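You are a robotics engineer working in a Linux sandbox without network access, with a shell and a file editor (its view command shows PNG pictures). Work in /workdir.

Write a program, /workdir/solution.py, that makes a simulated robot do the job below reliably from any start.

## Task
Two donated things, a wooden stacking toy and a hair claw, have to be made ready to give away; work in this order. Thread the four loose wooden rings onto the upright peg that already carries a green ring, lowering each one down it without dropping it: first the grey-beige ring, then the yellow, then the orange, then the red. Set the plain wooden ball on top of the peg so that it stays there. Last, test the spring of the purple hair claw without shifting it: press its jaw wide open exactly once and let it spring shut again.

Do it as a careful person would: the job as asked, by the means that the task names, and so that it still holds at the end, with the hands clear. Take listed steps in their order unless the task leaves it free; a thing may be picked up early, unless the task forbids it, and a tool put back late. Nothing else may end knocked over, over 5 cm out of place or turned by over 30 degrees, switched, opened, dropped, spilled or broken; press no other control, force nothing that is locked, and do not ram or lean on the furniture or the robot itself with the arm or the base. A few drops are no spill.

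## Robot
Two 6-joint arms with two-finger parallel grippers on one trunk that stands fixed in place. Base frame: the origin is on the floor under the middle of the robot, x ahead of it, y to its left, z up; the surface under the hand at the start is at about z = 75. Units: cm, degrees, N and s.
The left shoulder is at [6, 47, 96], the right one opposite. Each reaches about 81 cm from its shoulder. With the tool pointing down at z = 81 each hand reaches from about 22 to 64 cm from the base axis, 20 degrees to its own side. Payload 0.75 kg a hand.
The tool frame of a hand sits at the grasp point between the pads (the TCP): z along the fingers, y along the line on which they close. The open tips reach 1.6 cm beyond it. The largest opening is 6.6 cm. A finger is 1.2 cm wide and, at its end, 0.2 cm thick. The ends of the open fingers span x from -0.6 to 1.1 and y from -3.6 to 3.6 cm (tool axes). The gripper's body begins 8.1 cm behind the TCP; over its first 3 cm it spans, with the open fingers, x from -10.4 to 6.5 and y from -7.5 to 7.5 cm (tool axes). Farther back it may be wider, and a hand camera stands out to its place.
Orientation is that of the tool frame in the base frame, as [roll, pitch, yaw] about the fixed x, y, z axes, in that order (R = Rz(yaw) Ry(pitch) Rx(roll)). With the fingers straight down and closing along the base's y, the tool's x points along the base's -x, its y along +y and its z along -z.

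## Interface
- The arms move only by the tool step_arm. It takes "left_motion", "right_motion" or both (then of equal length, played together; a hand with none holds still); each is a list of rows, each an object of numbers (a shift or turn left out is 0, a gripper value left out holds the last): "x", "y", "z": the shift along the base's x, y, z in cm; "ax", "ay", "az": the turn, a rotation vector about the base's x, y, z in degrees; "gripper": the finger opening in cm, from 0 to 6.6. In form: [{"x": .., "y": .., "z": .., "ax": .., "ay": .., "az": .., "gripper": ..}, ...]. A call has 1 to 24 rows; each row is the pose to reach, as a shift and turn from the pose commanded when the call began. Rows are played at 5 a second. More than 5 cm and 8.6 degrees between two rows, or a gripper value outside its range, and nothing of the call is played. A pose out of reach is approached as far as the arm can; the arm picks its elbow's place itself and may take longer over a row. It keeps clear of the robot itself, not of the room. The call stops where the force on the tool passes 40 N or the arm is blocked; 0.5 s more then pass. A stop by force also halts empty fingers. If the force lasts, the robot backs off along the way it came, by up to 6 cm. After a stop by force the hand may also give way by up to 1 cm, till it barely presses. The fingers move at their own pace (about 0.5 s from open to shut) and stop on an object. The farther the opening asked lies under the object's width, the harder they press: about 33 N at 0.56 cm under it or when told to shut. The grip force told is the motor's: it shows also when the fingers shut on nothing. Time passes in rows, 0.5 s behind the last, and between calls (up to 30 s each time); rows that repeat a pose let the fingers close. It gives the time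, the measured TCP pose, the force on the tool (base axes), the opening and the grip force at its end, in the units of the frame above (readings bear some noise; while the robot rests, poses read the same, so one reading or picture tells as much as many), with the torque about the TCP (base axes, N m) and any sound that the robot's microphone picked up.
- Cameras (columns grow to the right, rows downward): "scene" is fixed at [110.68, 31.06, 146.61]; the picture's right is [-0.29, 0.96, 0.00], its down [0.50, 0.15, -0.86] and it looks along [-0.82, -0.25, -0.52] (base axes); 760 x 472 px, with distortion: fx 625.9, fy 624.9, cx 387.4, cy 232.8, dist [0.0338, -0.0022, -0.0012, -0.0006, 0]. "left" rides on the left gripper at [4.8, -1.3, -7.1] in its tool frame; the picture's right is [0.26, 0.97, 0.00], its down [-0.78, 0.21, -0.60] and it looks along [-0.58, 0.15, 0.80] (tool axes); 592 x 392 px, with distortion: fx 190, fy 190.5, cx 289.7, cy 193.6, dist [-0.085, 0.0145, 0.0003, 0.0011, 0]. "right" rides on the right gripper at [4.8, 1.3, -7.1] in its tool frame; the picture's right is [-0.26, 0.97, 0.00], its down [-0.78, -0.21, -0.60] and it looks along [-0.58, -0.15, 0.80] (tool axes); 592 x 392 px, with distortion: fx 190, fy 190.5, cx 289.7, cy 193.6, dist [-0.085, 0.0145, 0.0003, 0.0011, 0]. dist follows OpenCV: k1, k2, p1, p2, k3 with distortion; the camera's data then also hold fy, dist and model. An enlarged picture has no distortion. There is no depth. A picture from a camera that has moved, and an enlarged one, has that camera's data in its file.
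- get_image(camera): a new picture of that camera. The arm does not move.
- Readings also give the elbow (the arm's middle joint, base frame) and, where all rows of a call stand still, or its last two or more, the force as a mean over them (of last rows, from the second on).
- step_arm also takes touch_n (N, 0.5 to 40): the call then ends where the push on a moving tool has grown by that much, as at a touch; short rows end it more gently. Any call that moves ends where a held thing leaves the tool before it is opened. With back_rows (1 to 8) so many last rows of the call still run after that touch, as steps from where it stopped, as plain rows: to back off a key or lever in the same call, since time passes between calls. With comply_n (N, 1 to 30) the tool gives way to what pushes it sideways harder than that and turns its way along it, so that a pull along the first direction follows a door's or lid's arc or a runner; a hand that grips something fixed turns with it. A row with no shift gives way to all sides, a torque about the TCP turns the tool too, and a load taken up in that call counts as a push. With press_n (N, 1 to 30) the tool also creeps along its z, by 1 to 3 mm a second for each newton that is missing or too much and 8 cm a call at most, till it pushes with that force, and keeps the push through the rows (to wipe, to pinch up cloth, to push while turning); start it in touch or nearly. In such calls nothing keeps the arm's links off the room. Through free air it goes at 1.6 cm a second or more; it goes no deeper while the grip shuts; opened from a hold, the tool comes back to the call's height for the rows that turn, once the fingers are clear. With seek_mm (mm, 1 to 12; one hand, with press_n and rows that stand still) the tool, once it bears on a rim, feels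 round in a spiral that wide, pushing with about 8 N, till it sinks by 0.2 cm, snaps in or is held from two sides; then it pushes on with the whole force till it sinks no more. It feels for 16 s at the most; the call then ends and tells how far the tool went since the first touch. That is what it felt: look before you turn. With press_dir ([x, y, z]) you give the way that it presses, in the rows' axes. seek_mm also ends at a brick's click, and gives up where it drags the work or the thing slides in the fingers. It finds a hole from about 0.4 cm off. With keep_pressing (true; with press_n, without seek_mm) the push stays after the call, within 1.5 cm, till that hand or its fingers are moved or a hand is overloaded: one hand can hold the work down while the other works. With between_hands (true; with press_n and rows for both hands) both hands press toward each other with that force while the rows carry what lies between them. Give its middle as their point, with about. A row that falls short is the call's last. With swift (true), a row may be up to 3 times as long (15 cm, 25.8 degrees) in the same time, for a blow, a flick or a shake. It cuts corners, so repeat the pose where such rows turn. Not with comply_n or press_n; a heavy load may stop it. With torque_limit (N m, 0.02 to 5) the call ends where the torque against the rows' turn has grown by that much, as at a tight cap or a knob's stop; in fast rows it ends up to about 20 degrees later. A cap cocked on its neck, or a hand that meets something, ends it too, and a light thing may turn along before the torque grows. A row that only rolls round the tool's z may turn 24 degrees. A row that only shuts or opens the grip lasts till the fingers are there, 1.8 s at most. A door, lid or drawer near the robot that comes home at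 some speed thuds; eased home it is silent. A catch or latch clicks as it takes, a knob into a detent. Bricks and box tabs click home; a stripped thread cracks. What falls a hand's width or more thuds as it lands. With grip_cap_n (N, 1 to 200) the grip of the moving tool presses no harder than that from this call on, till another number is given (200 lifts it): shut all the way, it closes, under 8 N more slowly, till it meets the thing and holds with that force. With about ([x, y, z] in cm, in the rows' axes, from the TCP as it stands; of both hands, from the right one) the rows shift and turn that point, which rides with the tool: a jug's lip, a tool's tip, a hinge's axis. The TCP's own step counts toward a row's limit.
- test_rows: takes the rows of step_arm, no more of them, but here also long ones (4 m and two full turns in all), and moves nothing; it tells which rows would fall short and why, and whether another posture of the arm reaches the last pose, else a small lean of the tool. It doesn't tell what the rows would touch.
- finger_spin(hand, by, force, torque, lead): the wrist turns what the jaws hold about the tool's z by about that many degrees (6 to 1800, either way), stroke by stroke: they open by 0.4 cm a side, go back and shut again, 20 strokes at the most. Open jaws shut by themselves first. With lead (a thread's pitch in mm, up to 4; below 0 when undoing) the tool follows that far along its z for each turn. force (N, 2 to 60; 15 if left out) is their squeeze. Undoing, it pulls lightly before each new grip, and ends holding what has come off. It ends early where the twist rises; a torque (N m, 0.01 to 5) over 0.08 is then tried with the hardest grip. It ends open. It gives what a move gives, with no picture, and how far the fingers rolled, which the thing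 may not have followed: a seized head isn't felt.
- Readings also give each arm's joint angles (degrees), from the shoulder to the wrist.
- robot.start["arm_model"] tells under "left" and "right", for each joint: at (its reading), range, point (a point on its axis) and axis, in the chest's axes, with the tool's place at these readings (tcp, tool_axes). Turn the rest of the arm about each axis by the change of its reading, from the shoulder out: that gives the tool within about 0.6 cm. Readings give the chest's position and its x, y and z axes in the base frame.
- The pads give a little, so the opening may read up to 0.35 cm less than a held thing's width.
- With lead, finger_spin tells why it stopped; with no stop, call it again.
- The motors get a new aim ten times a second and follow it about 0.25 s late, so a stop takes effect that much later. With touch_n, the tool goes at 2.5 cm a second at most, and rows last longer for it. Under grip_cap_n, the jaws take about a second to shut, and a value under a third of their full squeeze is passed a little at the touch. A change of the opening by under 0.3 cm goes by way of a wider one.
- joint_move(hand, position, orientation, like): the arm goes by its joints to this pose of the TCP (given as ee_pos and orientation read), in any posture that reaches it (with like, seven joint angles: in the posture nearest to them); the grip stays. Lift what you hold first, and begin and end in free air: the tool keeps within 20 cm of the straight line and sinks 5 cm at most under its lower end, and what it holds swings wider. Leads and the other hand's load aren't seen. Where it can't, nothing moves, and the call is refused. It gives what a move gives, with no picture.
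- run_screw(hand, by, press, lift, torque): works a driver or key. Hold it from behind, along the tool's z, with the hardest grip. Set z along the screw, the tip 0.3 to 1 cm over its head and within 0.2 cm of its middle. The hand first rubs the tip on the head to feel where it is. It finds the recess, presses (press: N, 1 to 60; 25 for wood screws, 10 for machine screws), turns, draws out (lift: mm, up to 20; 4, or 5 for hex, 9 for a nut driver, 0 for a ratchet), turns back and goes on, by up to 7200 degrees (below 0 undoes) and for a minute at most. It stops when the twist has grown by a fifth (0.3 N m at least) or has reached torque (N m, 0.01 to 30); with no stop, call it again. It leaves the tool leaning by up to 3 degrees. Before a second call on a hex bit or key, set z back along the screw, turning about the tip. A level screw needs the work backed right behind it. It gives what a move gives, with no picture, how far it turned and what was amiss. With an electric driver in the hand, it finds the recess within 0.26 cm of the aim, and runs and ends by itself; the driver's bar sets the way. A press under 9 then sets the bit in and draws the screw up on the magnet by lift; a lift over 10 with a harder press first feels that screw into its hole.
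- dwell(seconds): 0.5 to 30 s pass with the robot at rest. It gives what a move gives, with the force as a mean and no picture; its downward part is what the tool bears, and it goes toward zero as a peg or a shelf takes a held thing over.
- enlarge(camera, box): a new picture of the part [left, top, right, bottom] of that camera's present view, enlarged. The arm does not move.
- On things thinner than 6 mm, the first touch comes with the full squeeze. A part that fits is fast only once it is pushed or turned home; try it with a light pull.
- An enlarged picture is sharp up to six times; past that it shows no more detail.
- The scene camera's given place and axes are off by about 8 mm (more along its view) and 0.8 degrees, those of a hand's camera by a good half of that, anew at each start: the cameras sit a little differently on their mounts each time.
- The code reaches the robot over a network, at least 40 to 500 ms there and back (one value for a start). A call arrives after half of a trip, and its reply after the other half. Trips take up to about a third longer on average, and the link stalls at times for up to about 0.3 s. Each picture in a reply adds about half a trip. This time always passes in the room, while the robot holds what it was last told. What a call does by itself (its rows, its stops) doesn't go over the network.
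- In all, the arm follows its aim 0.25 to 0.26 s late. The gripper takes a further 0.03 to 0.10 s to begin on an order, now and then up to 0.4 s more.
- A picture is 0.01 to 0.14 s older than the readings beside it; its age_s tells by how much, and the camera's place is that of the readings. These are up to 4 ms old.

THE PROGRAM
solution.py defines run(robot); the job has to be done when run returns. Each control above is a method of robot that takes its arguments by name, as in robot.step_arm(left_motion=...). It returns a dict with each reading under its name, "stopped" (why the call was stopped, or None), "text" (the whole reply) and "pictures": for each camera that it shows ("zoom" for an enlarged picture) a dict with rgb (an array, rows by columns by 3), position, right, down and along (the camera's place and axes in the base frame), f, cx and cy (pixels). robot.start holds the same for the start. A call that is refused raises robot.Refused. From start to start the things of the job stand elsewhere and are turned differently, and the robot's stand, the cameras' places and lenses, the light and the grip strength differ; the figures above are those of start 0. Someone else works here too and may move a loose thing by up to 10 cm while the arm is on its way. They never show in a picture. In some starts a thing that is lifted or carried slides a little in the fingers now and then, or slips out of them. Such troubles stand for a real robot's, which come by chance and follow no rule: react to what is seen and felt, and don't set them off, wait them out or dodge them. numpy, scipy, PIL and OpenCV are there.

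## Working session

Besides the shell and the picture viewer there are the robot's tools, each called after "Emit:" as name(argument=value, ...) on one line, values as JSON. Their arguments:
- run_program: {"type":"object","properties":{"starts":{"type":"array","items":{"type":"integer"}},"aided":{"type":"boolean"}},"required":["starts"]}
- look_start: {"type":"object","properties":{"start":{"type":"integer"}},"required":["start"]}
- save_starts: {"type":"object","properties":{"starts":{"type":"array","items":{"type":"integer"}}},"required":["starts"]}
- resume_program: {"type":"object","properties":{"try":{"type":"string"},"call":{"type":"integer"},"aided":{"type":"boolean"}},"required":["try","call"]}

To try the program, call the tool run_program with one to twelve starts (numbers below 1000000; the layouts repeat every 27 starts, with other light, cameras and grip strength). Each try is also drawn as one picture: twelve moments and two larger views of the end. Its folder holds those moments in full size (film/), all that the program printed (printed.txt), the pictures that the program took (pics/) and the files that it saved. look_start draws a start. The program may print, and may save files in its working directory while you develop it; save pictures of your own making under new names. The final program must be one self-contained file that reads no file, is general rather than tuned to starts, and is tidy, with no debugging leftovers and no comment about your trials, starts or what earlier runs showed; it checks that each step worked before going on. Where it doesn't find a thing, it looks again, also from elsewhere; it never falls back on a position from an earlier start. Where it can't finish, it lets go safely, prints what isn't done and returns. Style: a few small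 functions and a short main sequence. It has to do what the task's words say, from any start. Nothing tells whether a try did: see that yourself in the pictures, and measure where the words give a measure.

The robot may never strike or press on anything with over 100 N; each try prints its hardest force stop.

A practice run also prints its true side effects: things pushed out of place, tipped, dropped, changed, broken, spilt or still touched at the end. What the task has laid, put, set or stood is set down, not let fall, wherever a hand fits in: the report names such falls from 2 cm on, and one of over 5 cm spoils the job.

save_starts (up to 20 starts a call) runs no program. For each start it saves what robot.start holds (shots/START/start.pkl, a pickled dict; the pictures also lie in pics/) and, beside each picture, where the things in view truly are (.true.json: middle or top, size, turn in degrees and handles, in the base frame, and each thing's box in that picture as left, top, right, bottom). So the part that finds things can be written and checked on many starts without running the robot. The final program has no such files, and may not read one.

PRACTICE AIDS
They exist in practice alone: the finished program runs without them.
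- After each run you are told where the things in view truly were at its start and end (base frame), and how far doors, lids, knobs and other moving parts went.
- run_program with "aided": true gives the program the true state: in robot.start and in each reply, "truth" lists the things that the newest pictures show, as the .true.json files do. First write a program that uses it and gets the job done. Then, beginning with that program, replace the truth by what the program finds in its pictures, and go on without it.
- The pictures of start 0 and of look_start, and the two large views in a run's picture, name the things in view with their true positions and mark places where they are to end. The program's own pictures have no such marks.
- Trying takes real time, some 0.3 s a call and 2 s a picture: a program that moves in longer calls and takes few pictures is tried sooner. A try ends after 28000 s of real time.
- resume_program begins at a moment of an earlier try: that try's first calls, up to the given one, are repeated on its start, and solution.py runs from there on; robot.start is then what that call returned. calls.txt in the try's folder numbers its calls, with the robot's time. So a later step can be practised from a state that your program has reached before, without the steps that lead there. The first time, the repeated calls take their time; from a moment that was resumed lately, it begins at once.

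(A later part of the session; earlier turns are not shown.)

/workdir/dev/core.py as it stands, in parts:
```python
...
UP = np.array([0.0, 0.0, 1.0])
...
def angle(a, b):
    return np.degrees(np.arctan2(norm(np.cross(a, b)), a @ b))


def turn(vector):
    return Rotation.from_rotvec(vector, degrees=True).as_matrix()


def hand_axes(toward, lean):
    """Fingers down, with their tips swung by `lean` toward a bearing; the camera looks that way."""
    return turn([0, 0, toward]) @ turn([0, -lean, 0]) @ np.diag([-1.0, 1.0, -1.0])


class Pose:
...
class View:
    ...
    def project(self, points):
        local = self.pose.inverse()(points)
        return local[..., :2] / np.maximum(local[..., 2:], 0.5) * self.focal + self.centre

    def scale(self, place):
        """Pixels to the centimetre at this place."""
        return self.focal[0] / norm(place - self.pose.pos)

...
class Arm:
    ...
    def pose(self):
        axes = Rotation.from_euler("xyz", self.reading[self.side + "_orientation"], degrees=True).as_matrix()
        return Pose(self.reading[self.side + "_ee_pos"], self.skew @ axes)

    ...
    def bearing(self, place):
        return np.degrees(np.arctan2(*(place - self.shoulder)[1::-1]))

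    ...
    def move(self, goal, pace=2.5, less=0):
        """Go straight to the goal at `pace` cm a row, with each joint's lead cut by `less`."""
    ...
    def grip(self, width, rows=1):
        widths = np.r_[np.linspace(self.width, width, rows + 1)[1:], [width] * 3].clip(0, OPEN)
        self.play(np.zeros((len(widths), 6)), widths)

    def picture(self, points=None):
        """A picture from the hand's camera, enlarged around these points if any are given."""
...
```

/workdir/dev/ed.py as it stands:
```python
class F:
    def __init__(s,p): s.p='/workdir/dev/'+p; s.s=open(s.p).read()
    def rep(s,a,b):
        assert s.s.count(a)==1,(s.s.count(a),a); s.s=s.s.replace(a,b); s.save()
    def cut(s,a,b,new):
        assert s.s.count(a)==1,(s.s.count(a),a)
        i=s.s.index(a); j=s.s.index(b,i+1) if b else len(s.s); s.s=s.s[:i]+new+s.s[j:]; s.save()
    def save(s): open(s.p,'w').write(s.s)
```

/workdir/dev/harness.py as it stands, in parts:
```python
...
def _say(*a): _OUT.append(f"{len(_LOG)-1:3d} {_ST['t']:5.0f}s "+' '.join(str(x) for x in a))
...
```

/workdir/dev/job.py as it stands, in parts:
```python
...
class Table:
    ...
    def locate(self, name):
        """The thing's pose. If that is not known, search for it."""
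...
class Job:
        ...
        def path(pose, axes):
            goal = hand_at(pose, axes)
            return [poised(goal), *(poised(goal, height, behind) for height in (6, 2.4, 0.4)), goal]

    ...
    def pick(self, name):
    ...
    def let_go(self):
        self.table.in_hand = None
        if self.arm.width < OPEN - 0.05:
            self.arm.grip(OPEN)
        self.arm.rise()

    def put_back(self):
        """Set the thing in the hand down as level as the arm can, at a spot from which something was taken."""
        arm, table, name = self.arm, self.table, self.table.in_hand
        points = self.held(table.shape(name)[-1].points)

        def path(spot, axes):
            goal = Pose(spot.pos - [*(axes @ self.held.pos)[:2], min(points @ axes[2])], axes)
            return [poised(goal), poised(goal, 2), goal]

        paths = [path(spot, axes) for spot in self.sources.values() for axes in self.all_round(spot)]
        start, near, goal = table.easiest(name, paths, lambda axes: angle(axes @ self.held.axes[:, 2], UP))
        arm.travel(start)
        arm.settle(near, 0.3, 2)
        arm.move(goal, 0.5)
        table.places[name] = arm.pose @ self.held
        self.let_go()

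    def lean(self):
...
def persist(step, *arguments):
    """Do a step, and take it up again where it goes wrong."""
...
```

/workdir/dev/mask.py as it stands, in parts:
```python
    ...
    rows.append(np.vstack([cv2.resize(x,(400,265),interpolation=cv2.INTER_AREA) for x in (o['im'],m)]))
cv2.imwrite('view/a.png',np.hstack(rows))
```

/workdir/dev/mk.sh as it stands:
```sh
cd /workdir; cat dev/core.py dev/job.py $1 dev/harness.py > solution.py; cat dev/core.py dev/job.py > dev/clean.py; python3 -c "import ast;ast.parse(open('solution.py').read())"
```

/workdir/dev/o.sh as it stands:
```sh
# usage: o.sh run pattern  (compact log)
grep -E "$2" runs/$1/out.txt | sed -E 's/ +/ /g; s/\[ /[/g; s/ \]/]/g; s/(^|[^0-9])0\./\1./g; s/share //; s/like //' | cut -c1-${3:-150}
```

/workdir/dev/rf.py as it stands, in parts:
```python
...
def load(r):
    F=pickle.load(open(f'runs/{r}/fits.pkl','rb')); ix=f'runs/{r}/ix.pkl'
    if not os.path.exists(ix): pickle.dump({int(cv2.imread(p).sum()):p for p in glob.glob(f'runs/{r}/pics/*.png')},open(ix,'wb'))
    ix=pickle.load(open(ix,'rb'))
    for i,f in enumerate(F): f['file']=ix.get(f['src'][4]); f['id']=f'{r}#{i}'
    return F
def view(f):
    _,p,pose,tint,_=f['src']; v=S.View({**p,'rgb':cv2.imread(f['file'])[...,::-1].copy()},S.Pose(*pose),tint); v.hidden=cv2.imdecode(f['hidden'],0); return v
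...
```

```bash
cd /workdir && for s in 0 4 22; do sh dev/o.sh 033_start$s ' ball .* err|PRINT|!!|true tilt|put_back|pick|Trace' 150 | grep -v 'in reach'; done | cut -c1-140 | head -120; cat > dev/hb.py <<'E'
import sys; sys.path.insert(0,'dev')
from rf import *
ims=[]
for r in sys.argv[1:]:
    F=load(r)
    for d in pickle.load(open(f'runs/{r}/data.pkl','rb')):
        f=F[d['fit']]; v=view(f); c=f['got'][0]; u=v.project(c); s=v.scale(c)*3.3
        im=v.rgb[...,::-1].copy(); a=S.angle(d['hole'],v.pose.pos-c)
        if a<85: cv2.circle(im,tuple(int(x) for x in v.project(c+2.2*d['hole'])),3,(0,255,0),-1)
        im=cv2.resize(cv2.getRectSubPix(im,(int(2*s),int(2*s)),tuple(u)),(170,170),interpolation=cv2.INTER_AREA)
        cv2.putText(im,f"{d['side'][0]} {a:.0f} {f['score']:.2f}",(2,14),0,.45,(0,0,255),1); ims.append(im)
while len(ims)%10: ims.append(ims[0]*0)
cv2.imwrite('view/a.png',np.vstack([np.hstack(ims[i:i+10]) for i in range(0,len(ims),10)]))
E
python3 dev/hb.py 033_start0 033_start4 033_start22
```

```text
 1 0s fit#5 ball 1.00 1.00 ok d [-.18 -.03 -.46] [. . .] err [-.58 -.83 -.46] true [50.8, -2.4, 77.2] tilt 0
 12 17s fit#16 ball 1.00 .84 ok d [.07 .31 -.] [-. -. .] err [-.73 2.71 -.] true [50.8, -2.4, 77.2] tilt 0
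 12 17s > pick ball
 15 22s fit#23 ball 1.00 1.00 ok d [-.2 -2.22 -.28] [. . .] err [-.93 .49 -.28] true [50.8, -2.4, 77.2] tilt 0
 18 26s fit#30 ball 1.00 1.00 ok d [-.34 -.2 -.38] [. . -.] err [-1.27 .29 -.67] true [50.8, -2.4, 77.2] tilt 0
 22 32s fit#37 ball 1.00 1.00 ok d [-.32 -.19 -.36] [. . .] err [-1.25 .31 -.64] true [50.8, -2.4, 77.2] tilt 0
 23 32s fit#39 ball .93 1.00 ok d [.9 .37 .89] [. -. .] err [-.03 .86 .61] true [50.8, -2.4, 77.2] tilt 0
 25 37s fit#40 ball .00 .00 NO d [. . .] [. . .] err [5.87 3.56 .61] true [44.9, -5.1, 77.2] tilt 0
 25 37s PRINT Trying again: the ball is not where it was.
 26 41s > pick ball
 27 41s fit#48 ball 1.00 1.00 ok d [-.28 .1 -.39] [. -. -.] err [-1.18 .4 -.39] true [44.9, -5.1, 77.2] tilt 0
 30 46s fit#55 ball 1.00 1.00 ok d [-.21 -.12 -.22] [. -. -.] err [-1.38 .28 -.61] true [44.9, -5.1, 77.2] tilt 0
 31 46s fit#57 ball .90 1.00 ok d [.7 .82 .46] [-. -. -.] err [-.48 1.21 .06] true [44.9, -5.1, 77.2] tilt 0
 34 53s fit#58 ball .95 1.00 ok d [.12 -.46 .12] [. . -.] err [-.36 .75 .18] true [44.9, -5.1, 77.2] tilt 0
 36 56s fit#59 ball .93 1.00 ok d [.08 -.05 .06] [-. -. -.] err [-.28 .7 .24] true [44.9, -5.1, 77.2] tilt 0
 38 58s fit#60 ball .94 1.00 ok d [-.02 -.03 .05] [-. . -.] err [-.3 .67 .29] true [44.9, -5.1, 77.2] tilt 0
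 40 61s fit#61 ball .98 1.00 ok d [.01 -.02 .01] [. . -.] err [-.3 .65 .3] true [44.9, -5.1, 77.2] tilt 0
 42 68s < pick None at [46.24 -2.65 96.43] lean 15 w 4.4
 45 74s fit#62 ball .96 1.00 ok d [-.02 -.05 .02] [-. -. -.] err [-.67 1.11 -.06] true [36.8, -16.3, 107.6] tilt 13
 46 74s fit#63 ball .67 .94 ok d [.16 -2.56 -.11] [. . -.] err [-.48 -1.4 -.19] true [36.8, -16.3, 107.6] tilt 13
 48 78s fit#64 ball .72 .75 ok d [.19 -2.43 -.2] [-. . -.] err [-.55 -1.48 -.3] true [36.6, -16.8, 107.6] tilt 17
 50 80s fit#65 ball .75 1.00 ok d [.24 -2.62 -.01] [-. -. .] err [-.39 -1.65 -.15] true [37.1, -17.1, 107.7] tilt 17
 52 84s fit#66 ball .64 .71 ok d [.29 -2.68 .12] [. -. -.] err [-.32 -1.61 -.01] true [37.3, -16.6, 107.7] tilt 13
 53 88s > put_back
 58 99s true tilt 34.85097689548138
 60 105s < put_back None at [45.24 -4.45 95.9] lean 50 w 6.6
 60 105s > pick ball
 63 108s fit#72 ball .56 1.00 ok d [1.6 -5.59 .89] [-. -. -.] err [.44 1.39 1.51] true [45.7, -11.6, 77.2] tilt 151
 67 114s fit#79 ball .95 1.00 ok d [-.73 -.56 -.81] [-. . .] err [-.29 .83 .7] true [45.7, -11.6, 77.2] tilt 151
 68 114s fit#81 ball .93 1.00 ok d [-.32 -.57 -1.19] [. . -.] err [.13 .82 .32] true [45.7, -11.6, 77.2] tilt 151
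 71 121s fit#82 ball .93 1.00 ok d [.11 -.51 .07] [. . -.] err [.24 .31 .4] true [45.7, -11.6, 77.2] tilt 151
 73 124s fit#83 ball .91 1.00 ok d [.02 -.09 .02] [. . .] err [.25 .22 .41] true [45.7, -11.6, 77.2] tilt 151
 75 128s fit#84 ball .98 1.00 ok d [-.04 -.06 .04] [-. . -.] err [.21 .16 .45] true [45.7, -11.6, 77.2] tilt 151
 77 130s fit#85 ball .98 1.00 ok d [-.01 -.04 -.02] [-. -. -.] err [.21 .12 .43] true [45.7, -11.6, 77.2] tilt 151
 79 137s < pick None at [46.37 -10.92 95.84] lean 20 w 4.49
 82 144s fit#86 ball .94 .99 ok d [-. -.06 .05] [. . .] err [-.67 1.11 -.04] true [36.8, -16.2, 107.5] tilt 164
 83 144s fit#87 ball .72 .97 ok d [.09 -2.65 -.08] [. . -.] err [-.58 -1.48 -.16] true [36.8, -16.2, 107.5] tilt 164
 85 147s fit#88 ball .75 .81 ok d [.16 -2.39 .05] [-. . -.] err [-.57 -1.41 .01] true [36.5, -16.9, 107.5] tilt 165
 87 150s fit#89 ball .80 1.00 ok d [.23 -2.63 .25] [-. -. .] err [-.42 -1.65 .15] true [37.1, -17.2, 107.6] tilt 161
 89 153s fit#90 ball .74 .77 ok d [.27 -2.79 .36] [-. . -.] err [-.27 -1.7 .24] true [37.3, -16.6, 107.6] tilt 160
 90 158s > put_back
 95 168s true tilt 55.15204004675557
 97 174s < put_back None at [46.31 -11.38 95.92] lean 45 w 6.6
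 1 0s fit#5 ball .93 1.00 ok d [.23 .14 -.24] [-. -. -.] err [1.03 .14 -.24] true [59.2, -17.6, 77.2] tilt 0
 12 18s fit#16 ball 1.00 .98 ok d [.28 .11 -.02] [-. . .] err [1.08 -1.09 -.02] true [59.2, -17.6, 77.2] tilt 0
 12 18s > pick ball
 15 22s fit#22 ball .97 1.00 ok d [.37 .91 -.3] [-. -. -.] err [1.45 -.17 -.32] true [59.2, -17.6, 77.2] tilt 0
 18 26s fit#29 ball .97 1.00 ok d [.38 .92 -.31] [-. -. -.] err [1.46 -.17 -.33] true [59.2, -17.6, 77.2] tilt 0
 19 26s fit#31 ball .98 1.00 ok d [-.74 1.14 -.45] [. -. .] err [.34 .05 -.47] true [59.2, -17.6, 77.2] tilt 0
 22 33s fit#32 ball .90 1.00 ok d [-.11 -.02 .16] [-. -. .] err [.23 .03 -.31] true [59.2, -17.6, 77.2] tilt 0
 25 38s fit#33 ball .96 1.00 ok d [-.08 -.01 .07] [-. . .] err [.15 .02 -.25] true [59.2, -17.6, 77.2] tilt 0
 27 41s fit#34 ball .99 1.00 ok d [.02 -.01 .04] [. -. .] err [.17 .01 -.2] true [59.2, -17.6, 77.2] tilt 0
 29 43s fit#35 ball .92 1.00 ok d [-.09 . .02] [-. . .] err [.08 .01 -.19] true [59.2, -17.6, 77.2] tilt 0
 31 56s < pick None at [58.42 -17.9 96.07] lean 25 w 4.29
 34 62s fit#36 ball .99 .98 ok d [-.05 -. .] [. . .] err [.35 -.12 -.3] true [35.9, -15.1, 108.0] tilt 25
 35 62s fit#37 ball .74 .99 ok d [-1.8 -1. .33] [. . .] err [-1.4 -1.11 .03] true [35.9, -15.1, 108.0] tilt 25
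 37 65s fit#38 ball .79 .76 ok d [-1.68 -.92 .5] [. -. .] err [-1.34 -1.1 .23] true [35.5, -15.8, 108.0] tilt 28
 39 68s fit#39 ball .68 1.00 ok d [-1.49 -1.19 .77] [-. -. .] err [-1.22 -1.36 .5] true [36.3, -16.1, 108.0] tilt 25
 41 72s fit#40 ball .62 .77 ok d [-1.5 -1.16 .76] [-. -. .] err [-1.19 -1.39 .53] true [36.5, -15.3, 108.0] tilt 21
 42 76s > put_back
 43 76s !! None ['right hand would fall short: row 1, 2, 3, 4, 5, 6, 7 (row 1: joint 6 at its end (1 is at the shoulder); short by 19.7 cm a
 48 90s true tilt 10.602228742418086
 50 96s < put_back None at [59.94 -17.03 96.22] lean 35 w 6.6
 50 96s > pick ball
 53 98s fit#46 ball .65 1.00 ok d [.75 -.4 -.06] [. . -.] err [.67 -.19 .44] true [59.4, -17.8, 77.2] tilt 0
 54 98s fit#48 ball .91 1.00 ok d [.62 -.22 -.91] [-. . .] err [.55 -.01 -.42] true [59.4, -17.8, 77.2] tilt 0
 57 106s fit#49 ball .92 1.00 ok d [-.22 .02 .19] [. -. -.] err [.32 .01 -.23] true [59.4, -17.8, 77.2] tilt 0
 59 109s fit#50 ball .93 1.00 ok d [-.04 .01 .08] [-. -. .] err [.28 .02 -.14] true [59.4, -17.8, 77.2] tilt 0
 61 112s fit#51 ball .97 1.00 ok d [-.04 . .06] [-. -. -.] err [.24 .02 -.08] true [59.4, -17.8, 77.2] tilt 0
 63 114s fit#52 ball .89 .98 ok d [-.06 .01 -.] [-. -. -.] err [.18 .03 -.08] true [59.4, -17.8, 77.2] tilt 0
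 65 122s < pick None at [58.58 -17.42 95.83] lean 25 w 4.34
 68 128s fit#53 ball .97 .99 ok d [.01 -.06 .01] [. . .] err [.47 -.09 -.25] true [35.9, -15.1, 108.1] tilt 25
 69 128s fit#54 ball .68 .98 ok d [-1.79 -1.11 .4] [-. -. -.] err [-1.33 -1.14 .13] true [35.9, -15.1, 108.1] tilt 25
 71 132s fit#55 ball .75 .76 ok d [-1.57 -.91 .54] [. . .] err [-1.32 -1.08 .29] true [35.6, -15.8, 108.1] tilt 28
 73 134s fit#56 ball .70 1.00 ok d [-1.55 -1.03 .71] [-. . .] err [-1.23 -1.24 .39] true [36.2, -16.0, 108.2] tilt 25
 75 138s fit#57 ball .59 .72 ok d [-1.5 -1.21 .82] [. -. .] err [-1.16 -1.33 .52] true [36.4, -15.4, 108.2] tilt 21
 76 142s > put_back
 77 142s !! None ['right hand would fall short: row 1, 2, 3, 4, 5, 6, 7 (row 1: joint 6 at its end (1 is at the shoulder); short by 20.0 cm 
 82 156s true tilt 21.211287434175663
 84 162s < put_back None at [60.34 -17.37 96.17] lean 35 w 6.57
 1 0s fit#5 ball 1.00 1.00 ok d [.2 .03 -.22] [-. -. .] err [.5 1.33 -.22] true [56.9, 3.1, 77.2] tilt 0
 12 19s fit#16 ball 1.00 .99 ok d [.07 .17 -.06] [-. -. .] err [-.83 1.87 -.06] true [56.9, 3.1, 77.2] tilt 0
 12 19s > pick ball
 15 23s fit#24 ball 1.00 1.00 ok d [1.12 -1.26 -1.04] [-. -. .] err [.29 .61 -1.1] true [56.9, 3.1, 77.2] tilt 0
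 16 23s !! None ['right hand would fall short: row 9 (row 9: joint 2 at its end (1 is at the shoulder); short by .7 cm and .0 degrees; no cl
 18 28s fit#31 ball 1.00 1.00 ok d [1.12 -1.26 -1.05] [-. -. -.] err [.29 .61 -1.11] true [56.9, 3.1, 77.2] tilt 0
 19 28s fit#33 ball .90 1.00 ok d [1.56 -2.5 -.21] [-. . -.] err [.73 -.63 -.27] true [56.9, 3.1, 77.2] tilt 0
 22 36s fit#34 ball .94 1.00 ok d [-.01 -.16 .27] [-. -. -.] err [.72 -.79 .] true [56.9, 3.1, 77.2] tilt 0
 25 41s fit#35 ball .95 .98 ok d [-.07 -.03 .] [-. . -.] err [.66 -.82 .] true [56.9, 3.1, 77.2] tilt 0
 27 44s fit#36 ball .88 .94 ok d [-.06 -.04 .01] [-. -. -.] err [.6 -.86 .01] true [56.9, 3.1, 77.2] tilt 0
 30 49s fit#37 ball .94 .94 ok d [-.01 .02 .02] [-. -. -.] err [.59 -.84 .03] true [56.9, 3.1, 77.2] tilt 0
 32 58s < pick None at [51.81 -3.56 96.81] lean 45 w 4.44
 35 64s fit#38 ball .96 .99 ok d [-.05 .03 .09] [. . .] err [-.3 .06 .06] true [36.5, -15.4, 107.9] tilt 44
 36 64s fit#39 ball .71 .96 ok d [.47 -.48 -.] [-. -. -.] err [.22 -.45 -.03] true [36.5, -15.4, 107.9] tilt 44
 38 68s fit#40 ball .71 .72 ok d [.52 -.39 .13] [-. -. -.] err [.23 -.43 .04] true [36.3, -15.8, 108.0] tilt 47
 40 71s fit#41 ball .73 .97 ok d [.63 -.47 .29] [-. -. -.] err [.33 -.54 .19] true [36.7, -15.9, 108.0] tilt 46
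 42 75s fit#42 ball .52 .77 NO d [.66 -.49 .41] [-. . .] err [.29 -.56 .36] true [36.9, -15.6, 108.0] tilt 43
 43 79s > put_back
 44 79s !! None ['right hand would fall short: row 7 (row 7: joint 2 at its end (1 is at the shoulder); short by 1.0 cm and .0 degrees; no c
 48 92s true tilt 5.453190180726299
 50 97s !! None ['right hand out of reach, approached as far as the arm can: row 13 (row 13: the arm is stretched; short by 1.0 cm and 1.0 d
 50 97s < put_back None at [57.54 2.4 95.34] lean 41 w 6.58
 50 97s > pick ball
 53 100s fit#48 ball 1.00 1.00 ok d [-.33 .61 -.1] [. -. .] err [.3 .05 -.17] true [56.5, 2.5, 77.2] tilt 0
 54 100s fit#52 ball .93 1.00 ok d [.16 -.59 -.63] [. . .] err [.79 -1.15 -.7] true [56.5, 2.5, 77.2] tilt 0
 57 108s fit#53 ball .90 1.00 ok d [-.04 -.12 .33] [. . -.] err [.75 -1.27 -.37] true [56.5, 2.5, 77.2] tilt 0
 59 112s fit#54 ball .89 .94 ok d [-.06 .04 .03] [. . .] err [.69 -1.23 -.34] true [56.5, 2.5, 77.2] tilt 0
 61 116s fit#55 ball .92 .93 ok d [-.06 .03 .02] [-. . -.] err [.63 -1.2 -.31] true [56.5, 2.5, 77.2] tilt 0
 69 131s fit#56 ball .96 .92 ok d [-.06 .03 .03] [-. . .] err [.57 -1.17 -.28] true [56.5, 2.5, 77.2] tilt 0
 71 140s < pick None at [47.39 -2.73 96.86] lean 50 w 4.42
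 74 146s fit#57 ball .99 1.00 ok d [-.01 -.04 -.01] [. . .] err [-.25 .05 .11] true [36.5, -15.3, 107.6] tilt 49
 75 146s fit#58 ball .73 .96 ok d [.48 -.54 -.12] [. -. .] err [.23 -.45 .] true [36.5, -15.3, 107.6] tilt 49
 77 150s fit#59 ball .71 .72 ok d [.52 -.36 .02] [-. . .] err [.2 -.47 .06] true [36.3, -15.7, 107.7] tilt 52
 79 153s fit#60 ball .70 .96 ok d [.57 -.42 .17] [-. . .] err [.31 -.59 .23] true [36.7, -15.9, 107.7] tilt 51
 81 156s fit#61 ball .54 .78 NO d [.58 -.52 .27] [. -. -.] err [.33 -.59 .29] true [36.9, -15.5, 107.7] tilt 48
 82 161s > put_back
 83 161s !! None ['right hand would fall short: row 7 (row 7: joint 2 at its end (1 is at the shoulder); short by 1.0 cm and .0 degrees; no 
 87 173s true tilt 20.116426445113387
 89 178s !! None ['right hand out of reach, approached as far as the arm can: row 11 (row 11: the arm is stretched; short by .7 cm and .0 de
 89 178s < put_back None at [57.5 1.54 92.4] lean 36 w 6.61
```

View /workdir/view/a.png

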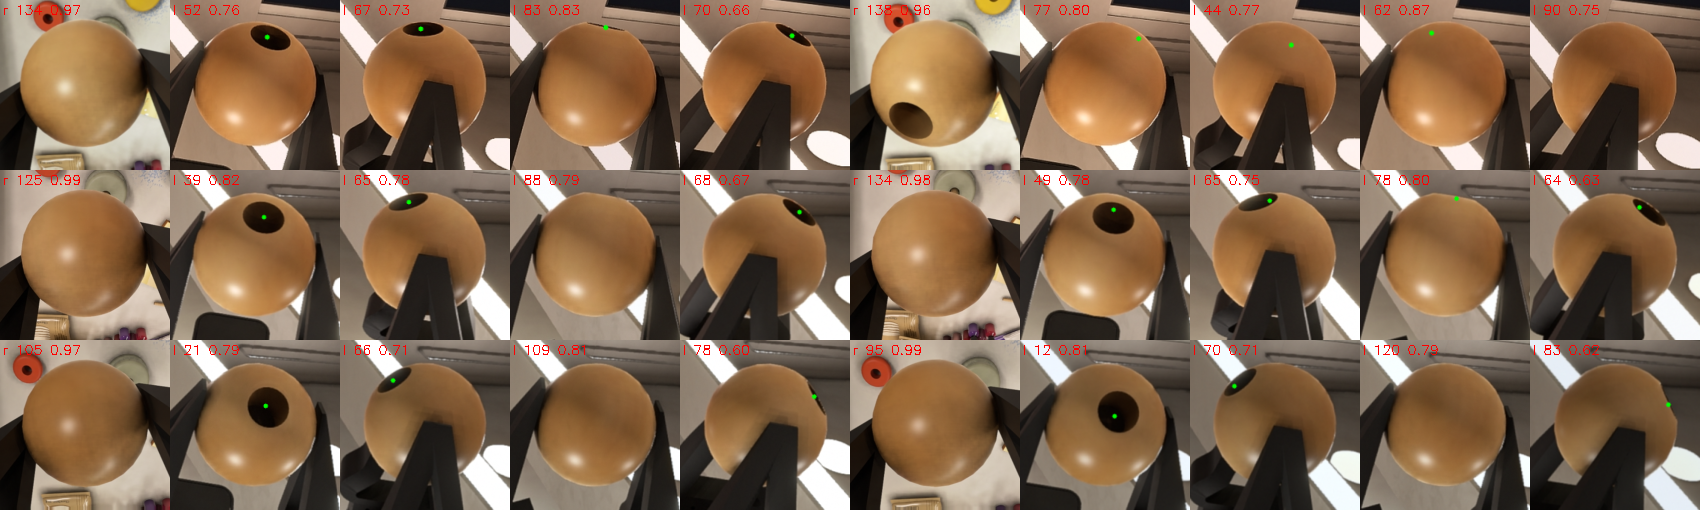

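```bash
cd /workdir/dev && python3 - <<'E'
from ed import F
j=F('job.py')
j.rep('''        arm.move(goal, 0.5)
        table.places[name] = arm.pose @ self.held
        self.let_go()
''','''        arm.move(goal + -0.5 * UP, 0.5)
        table.places[name] = arm.pose @ self.held
        arm.grip(arm.width + 1, rows=10)
        self.let_go()
''')
E
cat > x_ball2.py <<'E'

# dev only: does a tilted ball stay where it is set down
def run(robot):
    job=Job(robot); arm=job.arm; persist(job.prepare)
    job.table.locate('ball'); true=-UP
    for cyc in range(6):
        def pk():
            job.let_go(); p=job.table.locate('ball'); job.table.tried=[]
            job.table.places['ball']=Pose(p.pos,turn([0,0,arm.bearing(p.pos)+(cyc%2)*0])@turn([0,15,0])); job.pick('ball')
        persist(pk)
        job.sources['ball']=Pose([47,-10,job.sources['ball'].pos[2]])
        job.held.axes=Rotation.align_vectors([hand_axes(0,60)[2]],[UP])[0].as_matrix()
        g=arm.grip
        def g2(w,rows=1):
            if rows==10: arm.picture(); t=_ST['truth']['ball']; _say('TILT before',t['tilt'],t['centre'],arm.reading['right_wrist_force'])
            g(w,rows)
        arm.grip=g2; job.put_back(); arm.grip=g
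        arm.picture(); t=_ST['truth'].get('ball',{}); _say('TILT after',t.get('tilt'),t.get('centre'))
E
cd .. && sh dev/mk.sh dev/x_ball2.py
```

```text
(no output)
```

Emit:
run_program(starts=[0,27], aided=true)

```text
start 0: the program ran to its end; ended at 335 s after 181 calls; force stops 0; side effects: none; picture: runs/034_start0/film.png
truly, at the start (base frame, cm): stacking ring middle [53.7, -21.6, 75.9], turned -84.0 degrees; stacking peg middle [39.0, -28.0, 81.3], turned -90.0 degrees; stacking ring middle [43.4, -19.8, 75.9], turned -9.0 degrees; stacking ring middle [39.0, -39.1, 75.9], turned 85.0 degrees; stacking ring middle [29.3, -25.8, 75.9], turned -129.0 degrees; wooden ball middle [50.8, -2.4, 77.2], turned -67.0 degrees; hair claw jaw middle [35.8, -5.0, 76.7], turned to -0.0 degrees (shut 0.0, open 60.0); packing card middle [47.0, 54.0, 75.0], turned -90.0 degrees; stacking ring middle [39.0, -28.0, 77.7], turned -90.0 degrees; ink pad middle [59.0, 50.0, 75.8], turned -90.0 degrees; rubber stamp middle [57.0, 60.0, 78.9], turned -90.0 degrees; gift box lid middle [54.9, 22.0, 83.9], turned -88.0 degrees; nail polish bottle cap middle [53.1, -61.7, 79.5], turned -90.0 degrees; song book middle [56.1, -38.0, 75.6], turned -102.0 degrees; gift box middle [54.9, 22.0, 79.8], turned -88.0 degrees; nail polish bottle cap middle [52.5, -64.7, 79.5], turned -90.0 degrees
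truly, at the end (base frame, cm): stacking ring middle [53.7, -21.6, 75.9], turned -84.0 degrees; stacking peg middle [39.0, -28.0, 81.3], turned -90.0 degrees; stacking ring middle [43.4, -19.8, 75.9], turned -9.0 degrees; stacking ring middle [39.0, -39.1, 75.9], turned 85.0 degrees; stacking ring middle [29.3, -25.8, 75.9], turned -129.0 degrees; wooden ball middle [48.7, -13.7, 77.2], turned -53.0 degrees; hair claw jaw middle [35.8, -5.0, 76.7], turned to -0.0 degrees (shut 0.0, open 60.0); hair claw middle [33.4, -5.0, 77.2], turned -90.0 degrees; stacking ring middle [39.0, -28.0, 77.7], turned -90.0 degrees; gift box lid middle [54.9, 22.0, 83.9], turned -88.0 degrees; packing card middle [47.0, 54.0, 75.0], turned -90.0 degrees; song book middle [56.1, -38.0, 75.6], turned -102.0 degrees; gift box middle [54.9, 22.0, 79.8], turned -88.0 degrees; ink pad middle [59.0, 50.0, 75.8], turned -90.0 degrees; rubber stamp middle [57.0, 60.0, 78.9], turned -90.0 degrees; kitchen scale tare button middle [68.4, 46.5, 76.9], slid to -0.0 (shut 0.0, open 0.2)
truly, parts that move: hair claw jaw turns from 0 (shut) to 60 (open) degrees: -0 at the start, -0 to -0 on the way, -0 at the end; kitchen scale tare button slides from 0 (shut) to 2 (open) mm: -0 at the start, -0 to -0 on the way, -0 at the end; rear wheels turns from 0 (shut) to 360 (open) degrees: -0 at the start, -0 to -0 on the way, -0 at the end; front wheels turns from 0 (shut) to 360 (open) degrees: -0 at the start, -0 to -0 on the way, -0 at the end

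start 27: the program ran to its end; ended at 307 s after 174 calls; force stops 0; side effects: none; picture: runs/034_start27/film.png
truly, at the start (base frame, cm): stacking ring middle [53.7, -21.6, 75.9], turned -84.0 degrees; stacking peg middle [39.0, -28.0, 81.3], turned -90.0 degrees; stacking ring middle [43.4, -19.8, 75.9], turned -9.0 degrees; stacking ring middle [39.0, -39.1, 75.9], turned 85.0 degrees; stacking ring middle [29.3, -25.8, 75.9], turned -129.0 degrees; wooden ball middle [50.8, -2.4, 77.2], turned -67.0 degrees; hair claw jaw middle [35.8, -5.0, 76.7], turned to -0.0 degrees (shut 0.0, open 60.0); packing card middle [47.0, 54.0, 75.0], turned -90.0 degrees; stacking ring middle [39.0, -28.0, 77.7], turned -90.0 degrees; gift box lid middle [54.9, 22.0, 83.9], turned -88.0 degrees; ink pad middle [59.0, 50.0, 75.8], turned -90.0 degrees; rubber stamp middle [57.0, 60.0, 78.9], turned -90.0 degrees; nail polish bottle cap middle [53.1, -61.7, 79.5], turned -90.0 degrees; nail polish bottle cap middle [50.1, -66.8, 79.5], turned -90.0 degrees; nail polish bottle cap middle [52.5, -64.7, 79.5], turned -90.0 degrees; nail polish bottle cap middle [47.7, -68.9, 79.5], turned -90.0 degrees
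truly, at the end (base frame, cm): stacking ring middle [53.7, -21.6, 75.9], turned -84.0 degrees; stacking peg middle [39.0, -28.0, 81.3], turned -90.0 degrees; stacking ring middle [43.4, -19.8, 75.9], turned -9.0 degrees; stacking ring middle [39.0, -39.1, 75.9], turned 85.0 degrees; stacking ring middle [29.3, -25.8, 75.9], turned -129.0 degrees; wooden ball middle [46.3, -9.6, 77.2], turned -92.0 degrees; hair claw jaw middle [35.8, -5.0, 76.7], turned to -0.0 degrees (shut 0.0, open 60.0); hair claw middle [33.4, -5.0, 77.2], turned -90.0 degrees; stacking ring middle [39.0, -28.0, 77.7], turned -90.0 degrees; gift box lid middle [54.9, 22.0, 83.9], turned -88.0 degrees; song book middle [56.1, -38.0, 75.6], turned -102.0 degrees; gift box middle [54.9, 22.0, 79.8], turned -88.0 degrees; packing card middle [47.0, 54.0, 75.0], turned -90.0 degrees; ink pad middle [59.0, 50.0, 75.8], turned -90.0 degrees; rubber stamp middle [57.0, 60.0, 78.9], turned -90.0 degrees; teddy bear middle [76.0, -37.4, 76.8]
truly, parts that move: hair claw jaw turns from 0 (shut) to 60 (open) degrees: -0 at the start, -0 to -0 on the way, -0 at the end; rear wheels turns from 0 (shut) to 360 (open) degrees: -0 at the start, -0 to -0 on the way, -0 at the end; front wheels turns from 0 (shut) to 360 (open) degrees: -0 at the start, -0 to -0 on the way, -0 at the end
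```

```bash
cd /workdir && for s in 0 27; do sh dev/o.sh 034_start$s 'TILT|PRINT|< put_back|< pick|Trace' 110; done
```

```text
 30 50s < pick None at [49.42 -1.98 95.95] lean 25 w 4.51
 36 60s TILT before 17 [46.5, -9.4, 77.5] [1.2, 2.2, 1.7]
 39 71s < put_back None at [47.51 -9.72 95.61] lean 40 w 6.58
 40 71s TILT after 0 [46.6, -8.5, 77.2]
 60 106s < pick None at [47.23 -7.77 95.85] lean 19 w 4.3
 66 116s TILT before 23 [46.4, -9.5, 77.5] [-6.6, -4.8, 3.3]
 69 127s < put_back None at [47.66 -9.66 95.68] lean 40 w 6.58
 70 127s TILT after 0 [46.3, -8.5, 77.2]
 89 161s < pick None at [46.94 -7.66 95.93] lean 20 w 4.39
 95 171s TILT before 22 [46.3, -9.6, 77.5] [-3.4, -2.6, 1.3]
 98 181s < put_back None at [47.55 -9.73 95.89] lean 40 w 6.55
 99 181s TILT after 0 [46.3, -8.6, 77.2]
117 213s < pick None at [47.05 -7.68 95.95] lean 20 w 4.47
123 223s TILT before 23 [46.4, -9.3, 77.5] [1.4, .0, .2]
126 234s < put_back None at [47.45 -9.69 95.71] lean 40 w 6.6
127 234s TILT after 0 [46.4, -8.3, 77.2]
147 268s < pick None at [47.08 -7.41 95.64] lean 19 w 4.31
153 278s TILT before 28 [46.2, -9.8, 77.6] [-10.2, -4.6, 1.1]
156 288s < put_back None at [47.41 -9.87 95.91] lean 45 w 6.63
157 288s TILT after 59 [47.1, -11.0, 77.2]
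171 313s < pick None at [49.79 -7.57 96.33] lean 10 w 4.25
177 324s TILT before 86 [46.4, -9.4, 77.3] [2.5, 1.3, .6]
180 334s < put_back None at [47.45 -9.73 95.65] lean 40 w 6.58
181 334s TILT after 151 [48.7, -13.7, 77.2]
 30 46s < pick None at [50.83 -2.92 95.97] lean 25 w 4.49
 36 56s TILT before 23 [46.3, -9.6, 77.5] [.2, -1.6, .3]
 39 66s < put_back None at [47.49 -9.93 95.86] lean 45 w 6.6
 40 66s TILT after 0 [46.0, -8.7, 77.2]
 58 97s < pick None at [46.6 -7.67 95.76] lean 20 w 4.33
 64 107s TILT before 27 [46.1, -9.7, 77.5] [-5.4, -2.4, 1.0]
 67 117s < put_back None at [47.41 -9.83 95.73] lean 45 w 6.59
 68 117s TILT after 151 [48.0, -14.2, 77.2]
 88 151s < pick None at [48.82 -13.64 95.84] lean 20 w 4.39
 95 162s TILT before 165 [46.3, -9.6, 77.9] [-4.6, -3.0, -.7]
 98 172s < put_back None at [47.57 -9.67 96.] lean 45 w 6.6
 99 172s TILT after 180 [46.8, -9.5, 77.2]
114 197s < pick None at [49.57 -6.22 96.43] lean 10 w 4.26
120 207s TILT before 147 [46.4, -9.4, 77.3] [-2.3, -.1, .2]
123 217s < put_back None at [47.56 -9.79 95.76] lean 40 w 6.6
124 217s TILT after 151 [46.2, -9.3, 77.2]
139 242s < pick None at [47.88 -7.11 95.74] lean 15 w 4.36
145 252s TILT before 131 [46.4, -9.5, 77.3] [-4.7, -3.0, .6]
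148 261s < put_back None at [47.53 -9.8 95.81] lean 40 w 6.56
149 261s TILT after 122 [46.6, -9.8, 77.2]
163 285s < pick None at [48.19 -7.77 95.79] lean 14 w 4.61
170 297s TILT before 115 [46.2, -9.7, 77.8] [-4.8, -3.2, -.3]
173 306s < put_back None at [47.59 -9.96 95.93] lean 45 w 6.61
174 306s TILT after 122 [46.3, -9.6, 77.2]
```

```bash
cd /workdir && for s in 0 27; do grep -B2 'TILT before' runs/034_start$s/out.txt | sed -E 's/ +/ /g' | cut -c1-130 | grep -v '^--'; done; sh dev/o.sh 034_start27 'grip \(0' ; grep -B1 'grip (0' runs/034_start27/out.txt | grep fit | sed -E 's/ +/ /g' | cut -c1-150
```

```text
 34 58s mv [ 0.54 0.23 -1.13] miss [-0.05 -0.07 -0.13] F [-2.2, -2.9, 0.6] w 4.51
 35 60s mv [ 0.02 0.8 -2.37] miss [0.13 0.07 0.38] F [1.2, 2.2, 1.7] w 4.51
 36 60s TILT before 17 [46.5, -9.4, 77.5] [1.2, 2.2, 1.7]
 64 114s mv [ 0.47 0.21 -1.04] miss [-0.22 -0.09 -0.14] F [-10.2, -5.4, -0.7] w 4.3
 65 116s mv [ 0.19 0.82 -2.36] miss [0.1 0.01 0.27] F [-6.6, -4.8, 3.3] w 4.3
 66 116s TILT before 23 [46.4, -9.5, 77.5] [-6.6, -4.8, 3.3]
 93 168s mv [ 0.48 0.29 -1.03] miss [-0.02 -0.02 -0.18] F [-4.7, -2.0, -1.3] w 4.39
 94 171s mv [-0. 0.75 -2.32] miss [-0.01 -0.06 0.28] F [-3.4, -2.6, 1.3] w 4.39
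 95 171s TILT before 22 [46.3, -9.6, 77.5] [-3.4, -2.6, 1.3]
121 221s mv [ 0.5 0.22 -1.03] miss [ 0. -0.12 -0.18] F [-5.8, -2.3, -1.3] w 4.46
122 223s mv [-0.03 0.85 -2.32] miss [0.07 0.11 0.34] F [1.4, 0.0, 0.2] w 4.46
123 223s TILT before 23 [46.4, -9.3, 77.5] [1.4, 0.0, 0.2]
151 276s mv [0.36 0.19 0.57] miss [ 0.06 -0.03 -0.28] F [10.6, 4.6, -4.5] w 4.31
152 278s mv [-0.26 0.94 -2.22] miss [-0.16 -0. 0.31] F [-10.2, -4.6, 1.1] w 4.31
153 278s TILT before 28 [46.2, -9.8, 77.6] [-10.2, -4.6, 1.1]
175 321s mv [ 0.47 0.25 -0.94] miss [-0.03 -0.08 0.07] F [-5.4, -2.7, -0.3] w 4.25
176 324s mv [ 0. 0.81 -2.57] miss [0.09 0.12 0.33] F [2.5, 1.3, 0.6] w 4.25
177 324s TILT before 86 [46.4, -9.4, 77.3] [2.5, 1.3, 0.6]
 34 54s mv [ 0.59 0.29 -1.15] miss [-0.03 -0.06 -0.09] F [-6.6, -2.7, 1.0] w 4.49
 35 56s mv [-0.17 0.98 -2.41] miss [-0. 0. 0.06] F [0.2, -1.6, 0.3] w 4.49
 36 56s TILT before 23 [46.3, -9.6, 77.5] [0.2, -1.6, 0.3]
 62 104s mv [0.58 0.31 0.04] miss [0.06 0.07 0. ] F [10.0, 5.6, -0.8] w 4.32
 63 107s mv [-0.25 0.84 -2.5 ] miss [-0.14 -0.05 0.21] F [-5.4, -2.4, 1.0] w 4.32
 64 107s TILT before 27 [46.1, -9.7, 77.5] [-5.4, -2.4, 1.0]
 93 160s mv [0.12 0.23 0.72] miss [ 0.03 0. -0.12] F [1.5, 1.0, -4.2] w 4.38
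 94 162s mv [-0.23 0.91 -2.38] miss [-0.05 0.04 0.7 ] F [-4.6, -3.0, -0.7] w 4.38
 95 162s TILT before 165 [46.3, -9.6, 77.9] [-4.6, -3.0, -0.7]
118 204s mv [ 0.53 0.31 -0.86] miss [-0.17 -0.02 -0.07] F [-2.6, -3.4, -0.2] w 4.26
119 207s mv [ 0.14 0.74 -2.43] miss [0.05 0.03 0.28] F [-2.3, -0.1, 0.2] w 4.26
120 207s TILT before 147 [46.4, -9.4, 77.3] [-2.3, -0.1, 0.2]
143 249s mv [ 0.45 0.15 -0.79] miss [-0.19 -0.14 -0.24] F [-2.0, -2.3, -0.3] w 4.36
144 252s mv [ 0.16 0.87 -2.26] miss [ 0.1 -0.07 0.19] F [-4.7, -3.0, 0.6] w 4.34
145 252s TILT before 131 [46.4, -9.5, 77.3] [-4.7, -3.0, 0.6]
168 294s mv [0.05 0.01 0.61] miss [ 0.04 0.05 -0.1 ] F [7.9, 5.1, -5.1] w 4.61
169 297s mv [-0.24 0.86 -2.4 ] miss [ 0.03 -0.04 0.59] F [-4.8, -3.2, -0.3] w 4.61
170 297s TILT before 115 [46.2, -9.7, 77.8] [-4.8, -3.2, -0.3]
 29 42s grip (0,) 4.49 21.8 [50.88 -2.04 78.53]
 57 93s grip (0,) 4.33 21.8 [46.23 -8.08 78.51]
 87 147s grip (0,) 4.39 21.9 [48.38 -13.85 78.32]
113 193s grip (0,) 4.26 22.2 [46.64 -8.63 78.1]
138 238s grip (0,) 4.36 21.2 [46.2 -8.57 78.26]
162 280s grip (0,) 4.61 21.6 [46.61 -9.12 78.47]
 28 39s fit#38 ball share 0.97 like 1.00 ok d [ 0.02 -0. -0.02] [-0. -0. 0.] err [0.05 0.28 0.65] true [50.8, -2.4, 77.2] tilt 0
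 56 90s fit#57 ball share 0.96 like 1.00 ok d [-0.01 -0.02 0.01] [-0. -0. -0.] err [0.2 0.28 0.47] true [46.0, -8.7, 77.2] tilt 0
 86 143s fit#76 ball share 0.90 like 1.00 ok d [-0.01 -0.01 -0. ] [ 0. -0. -0.] err [0.26 0.09 0.46] true [48.0, -14.2, 77.2] tilt 151
112 190s fit#88 ball share 0.97 like 1.00 ok d [0.02 0.02 0. ] [-0. 0. 0.] err [-0.32 0.65 0.33] true [46.8, -9.5, 77.2] tilt 180
137 234s fit#103 ball share 0.96 like 1.00 ok d [-0. 0.04 0.01] [-0. -0. 0.] err [-0.2 0.55 0.44] true [46.2, -9.3, 77.2] tilt 151
161 277s fit#115 ball share 0.85 like 1.00 ok d [-0.02 -0. -0.01] [-0. -0. 0.] err [-0.25 0.46 0.35] true [46.6, -9.8, 77.2] tilt 122
```

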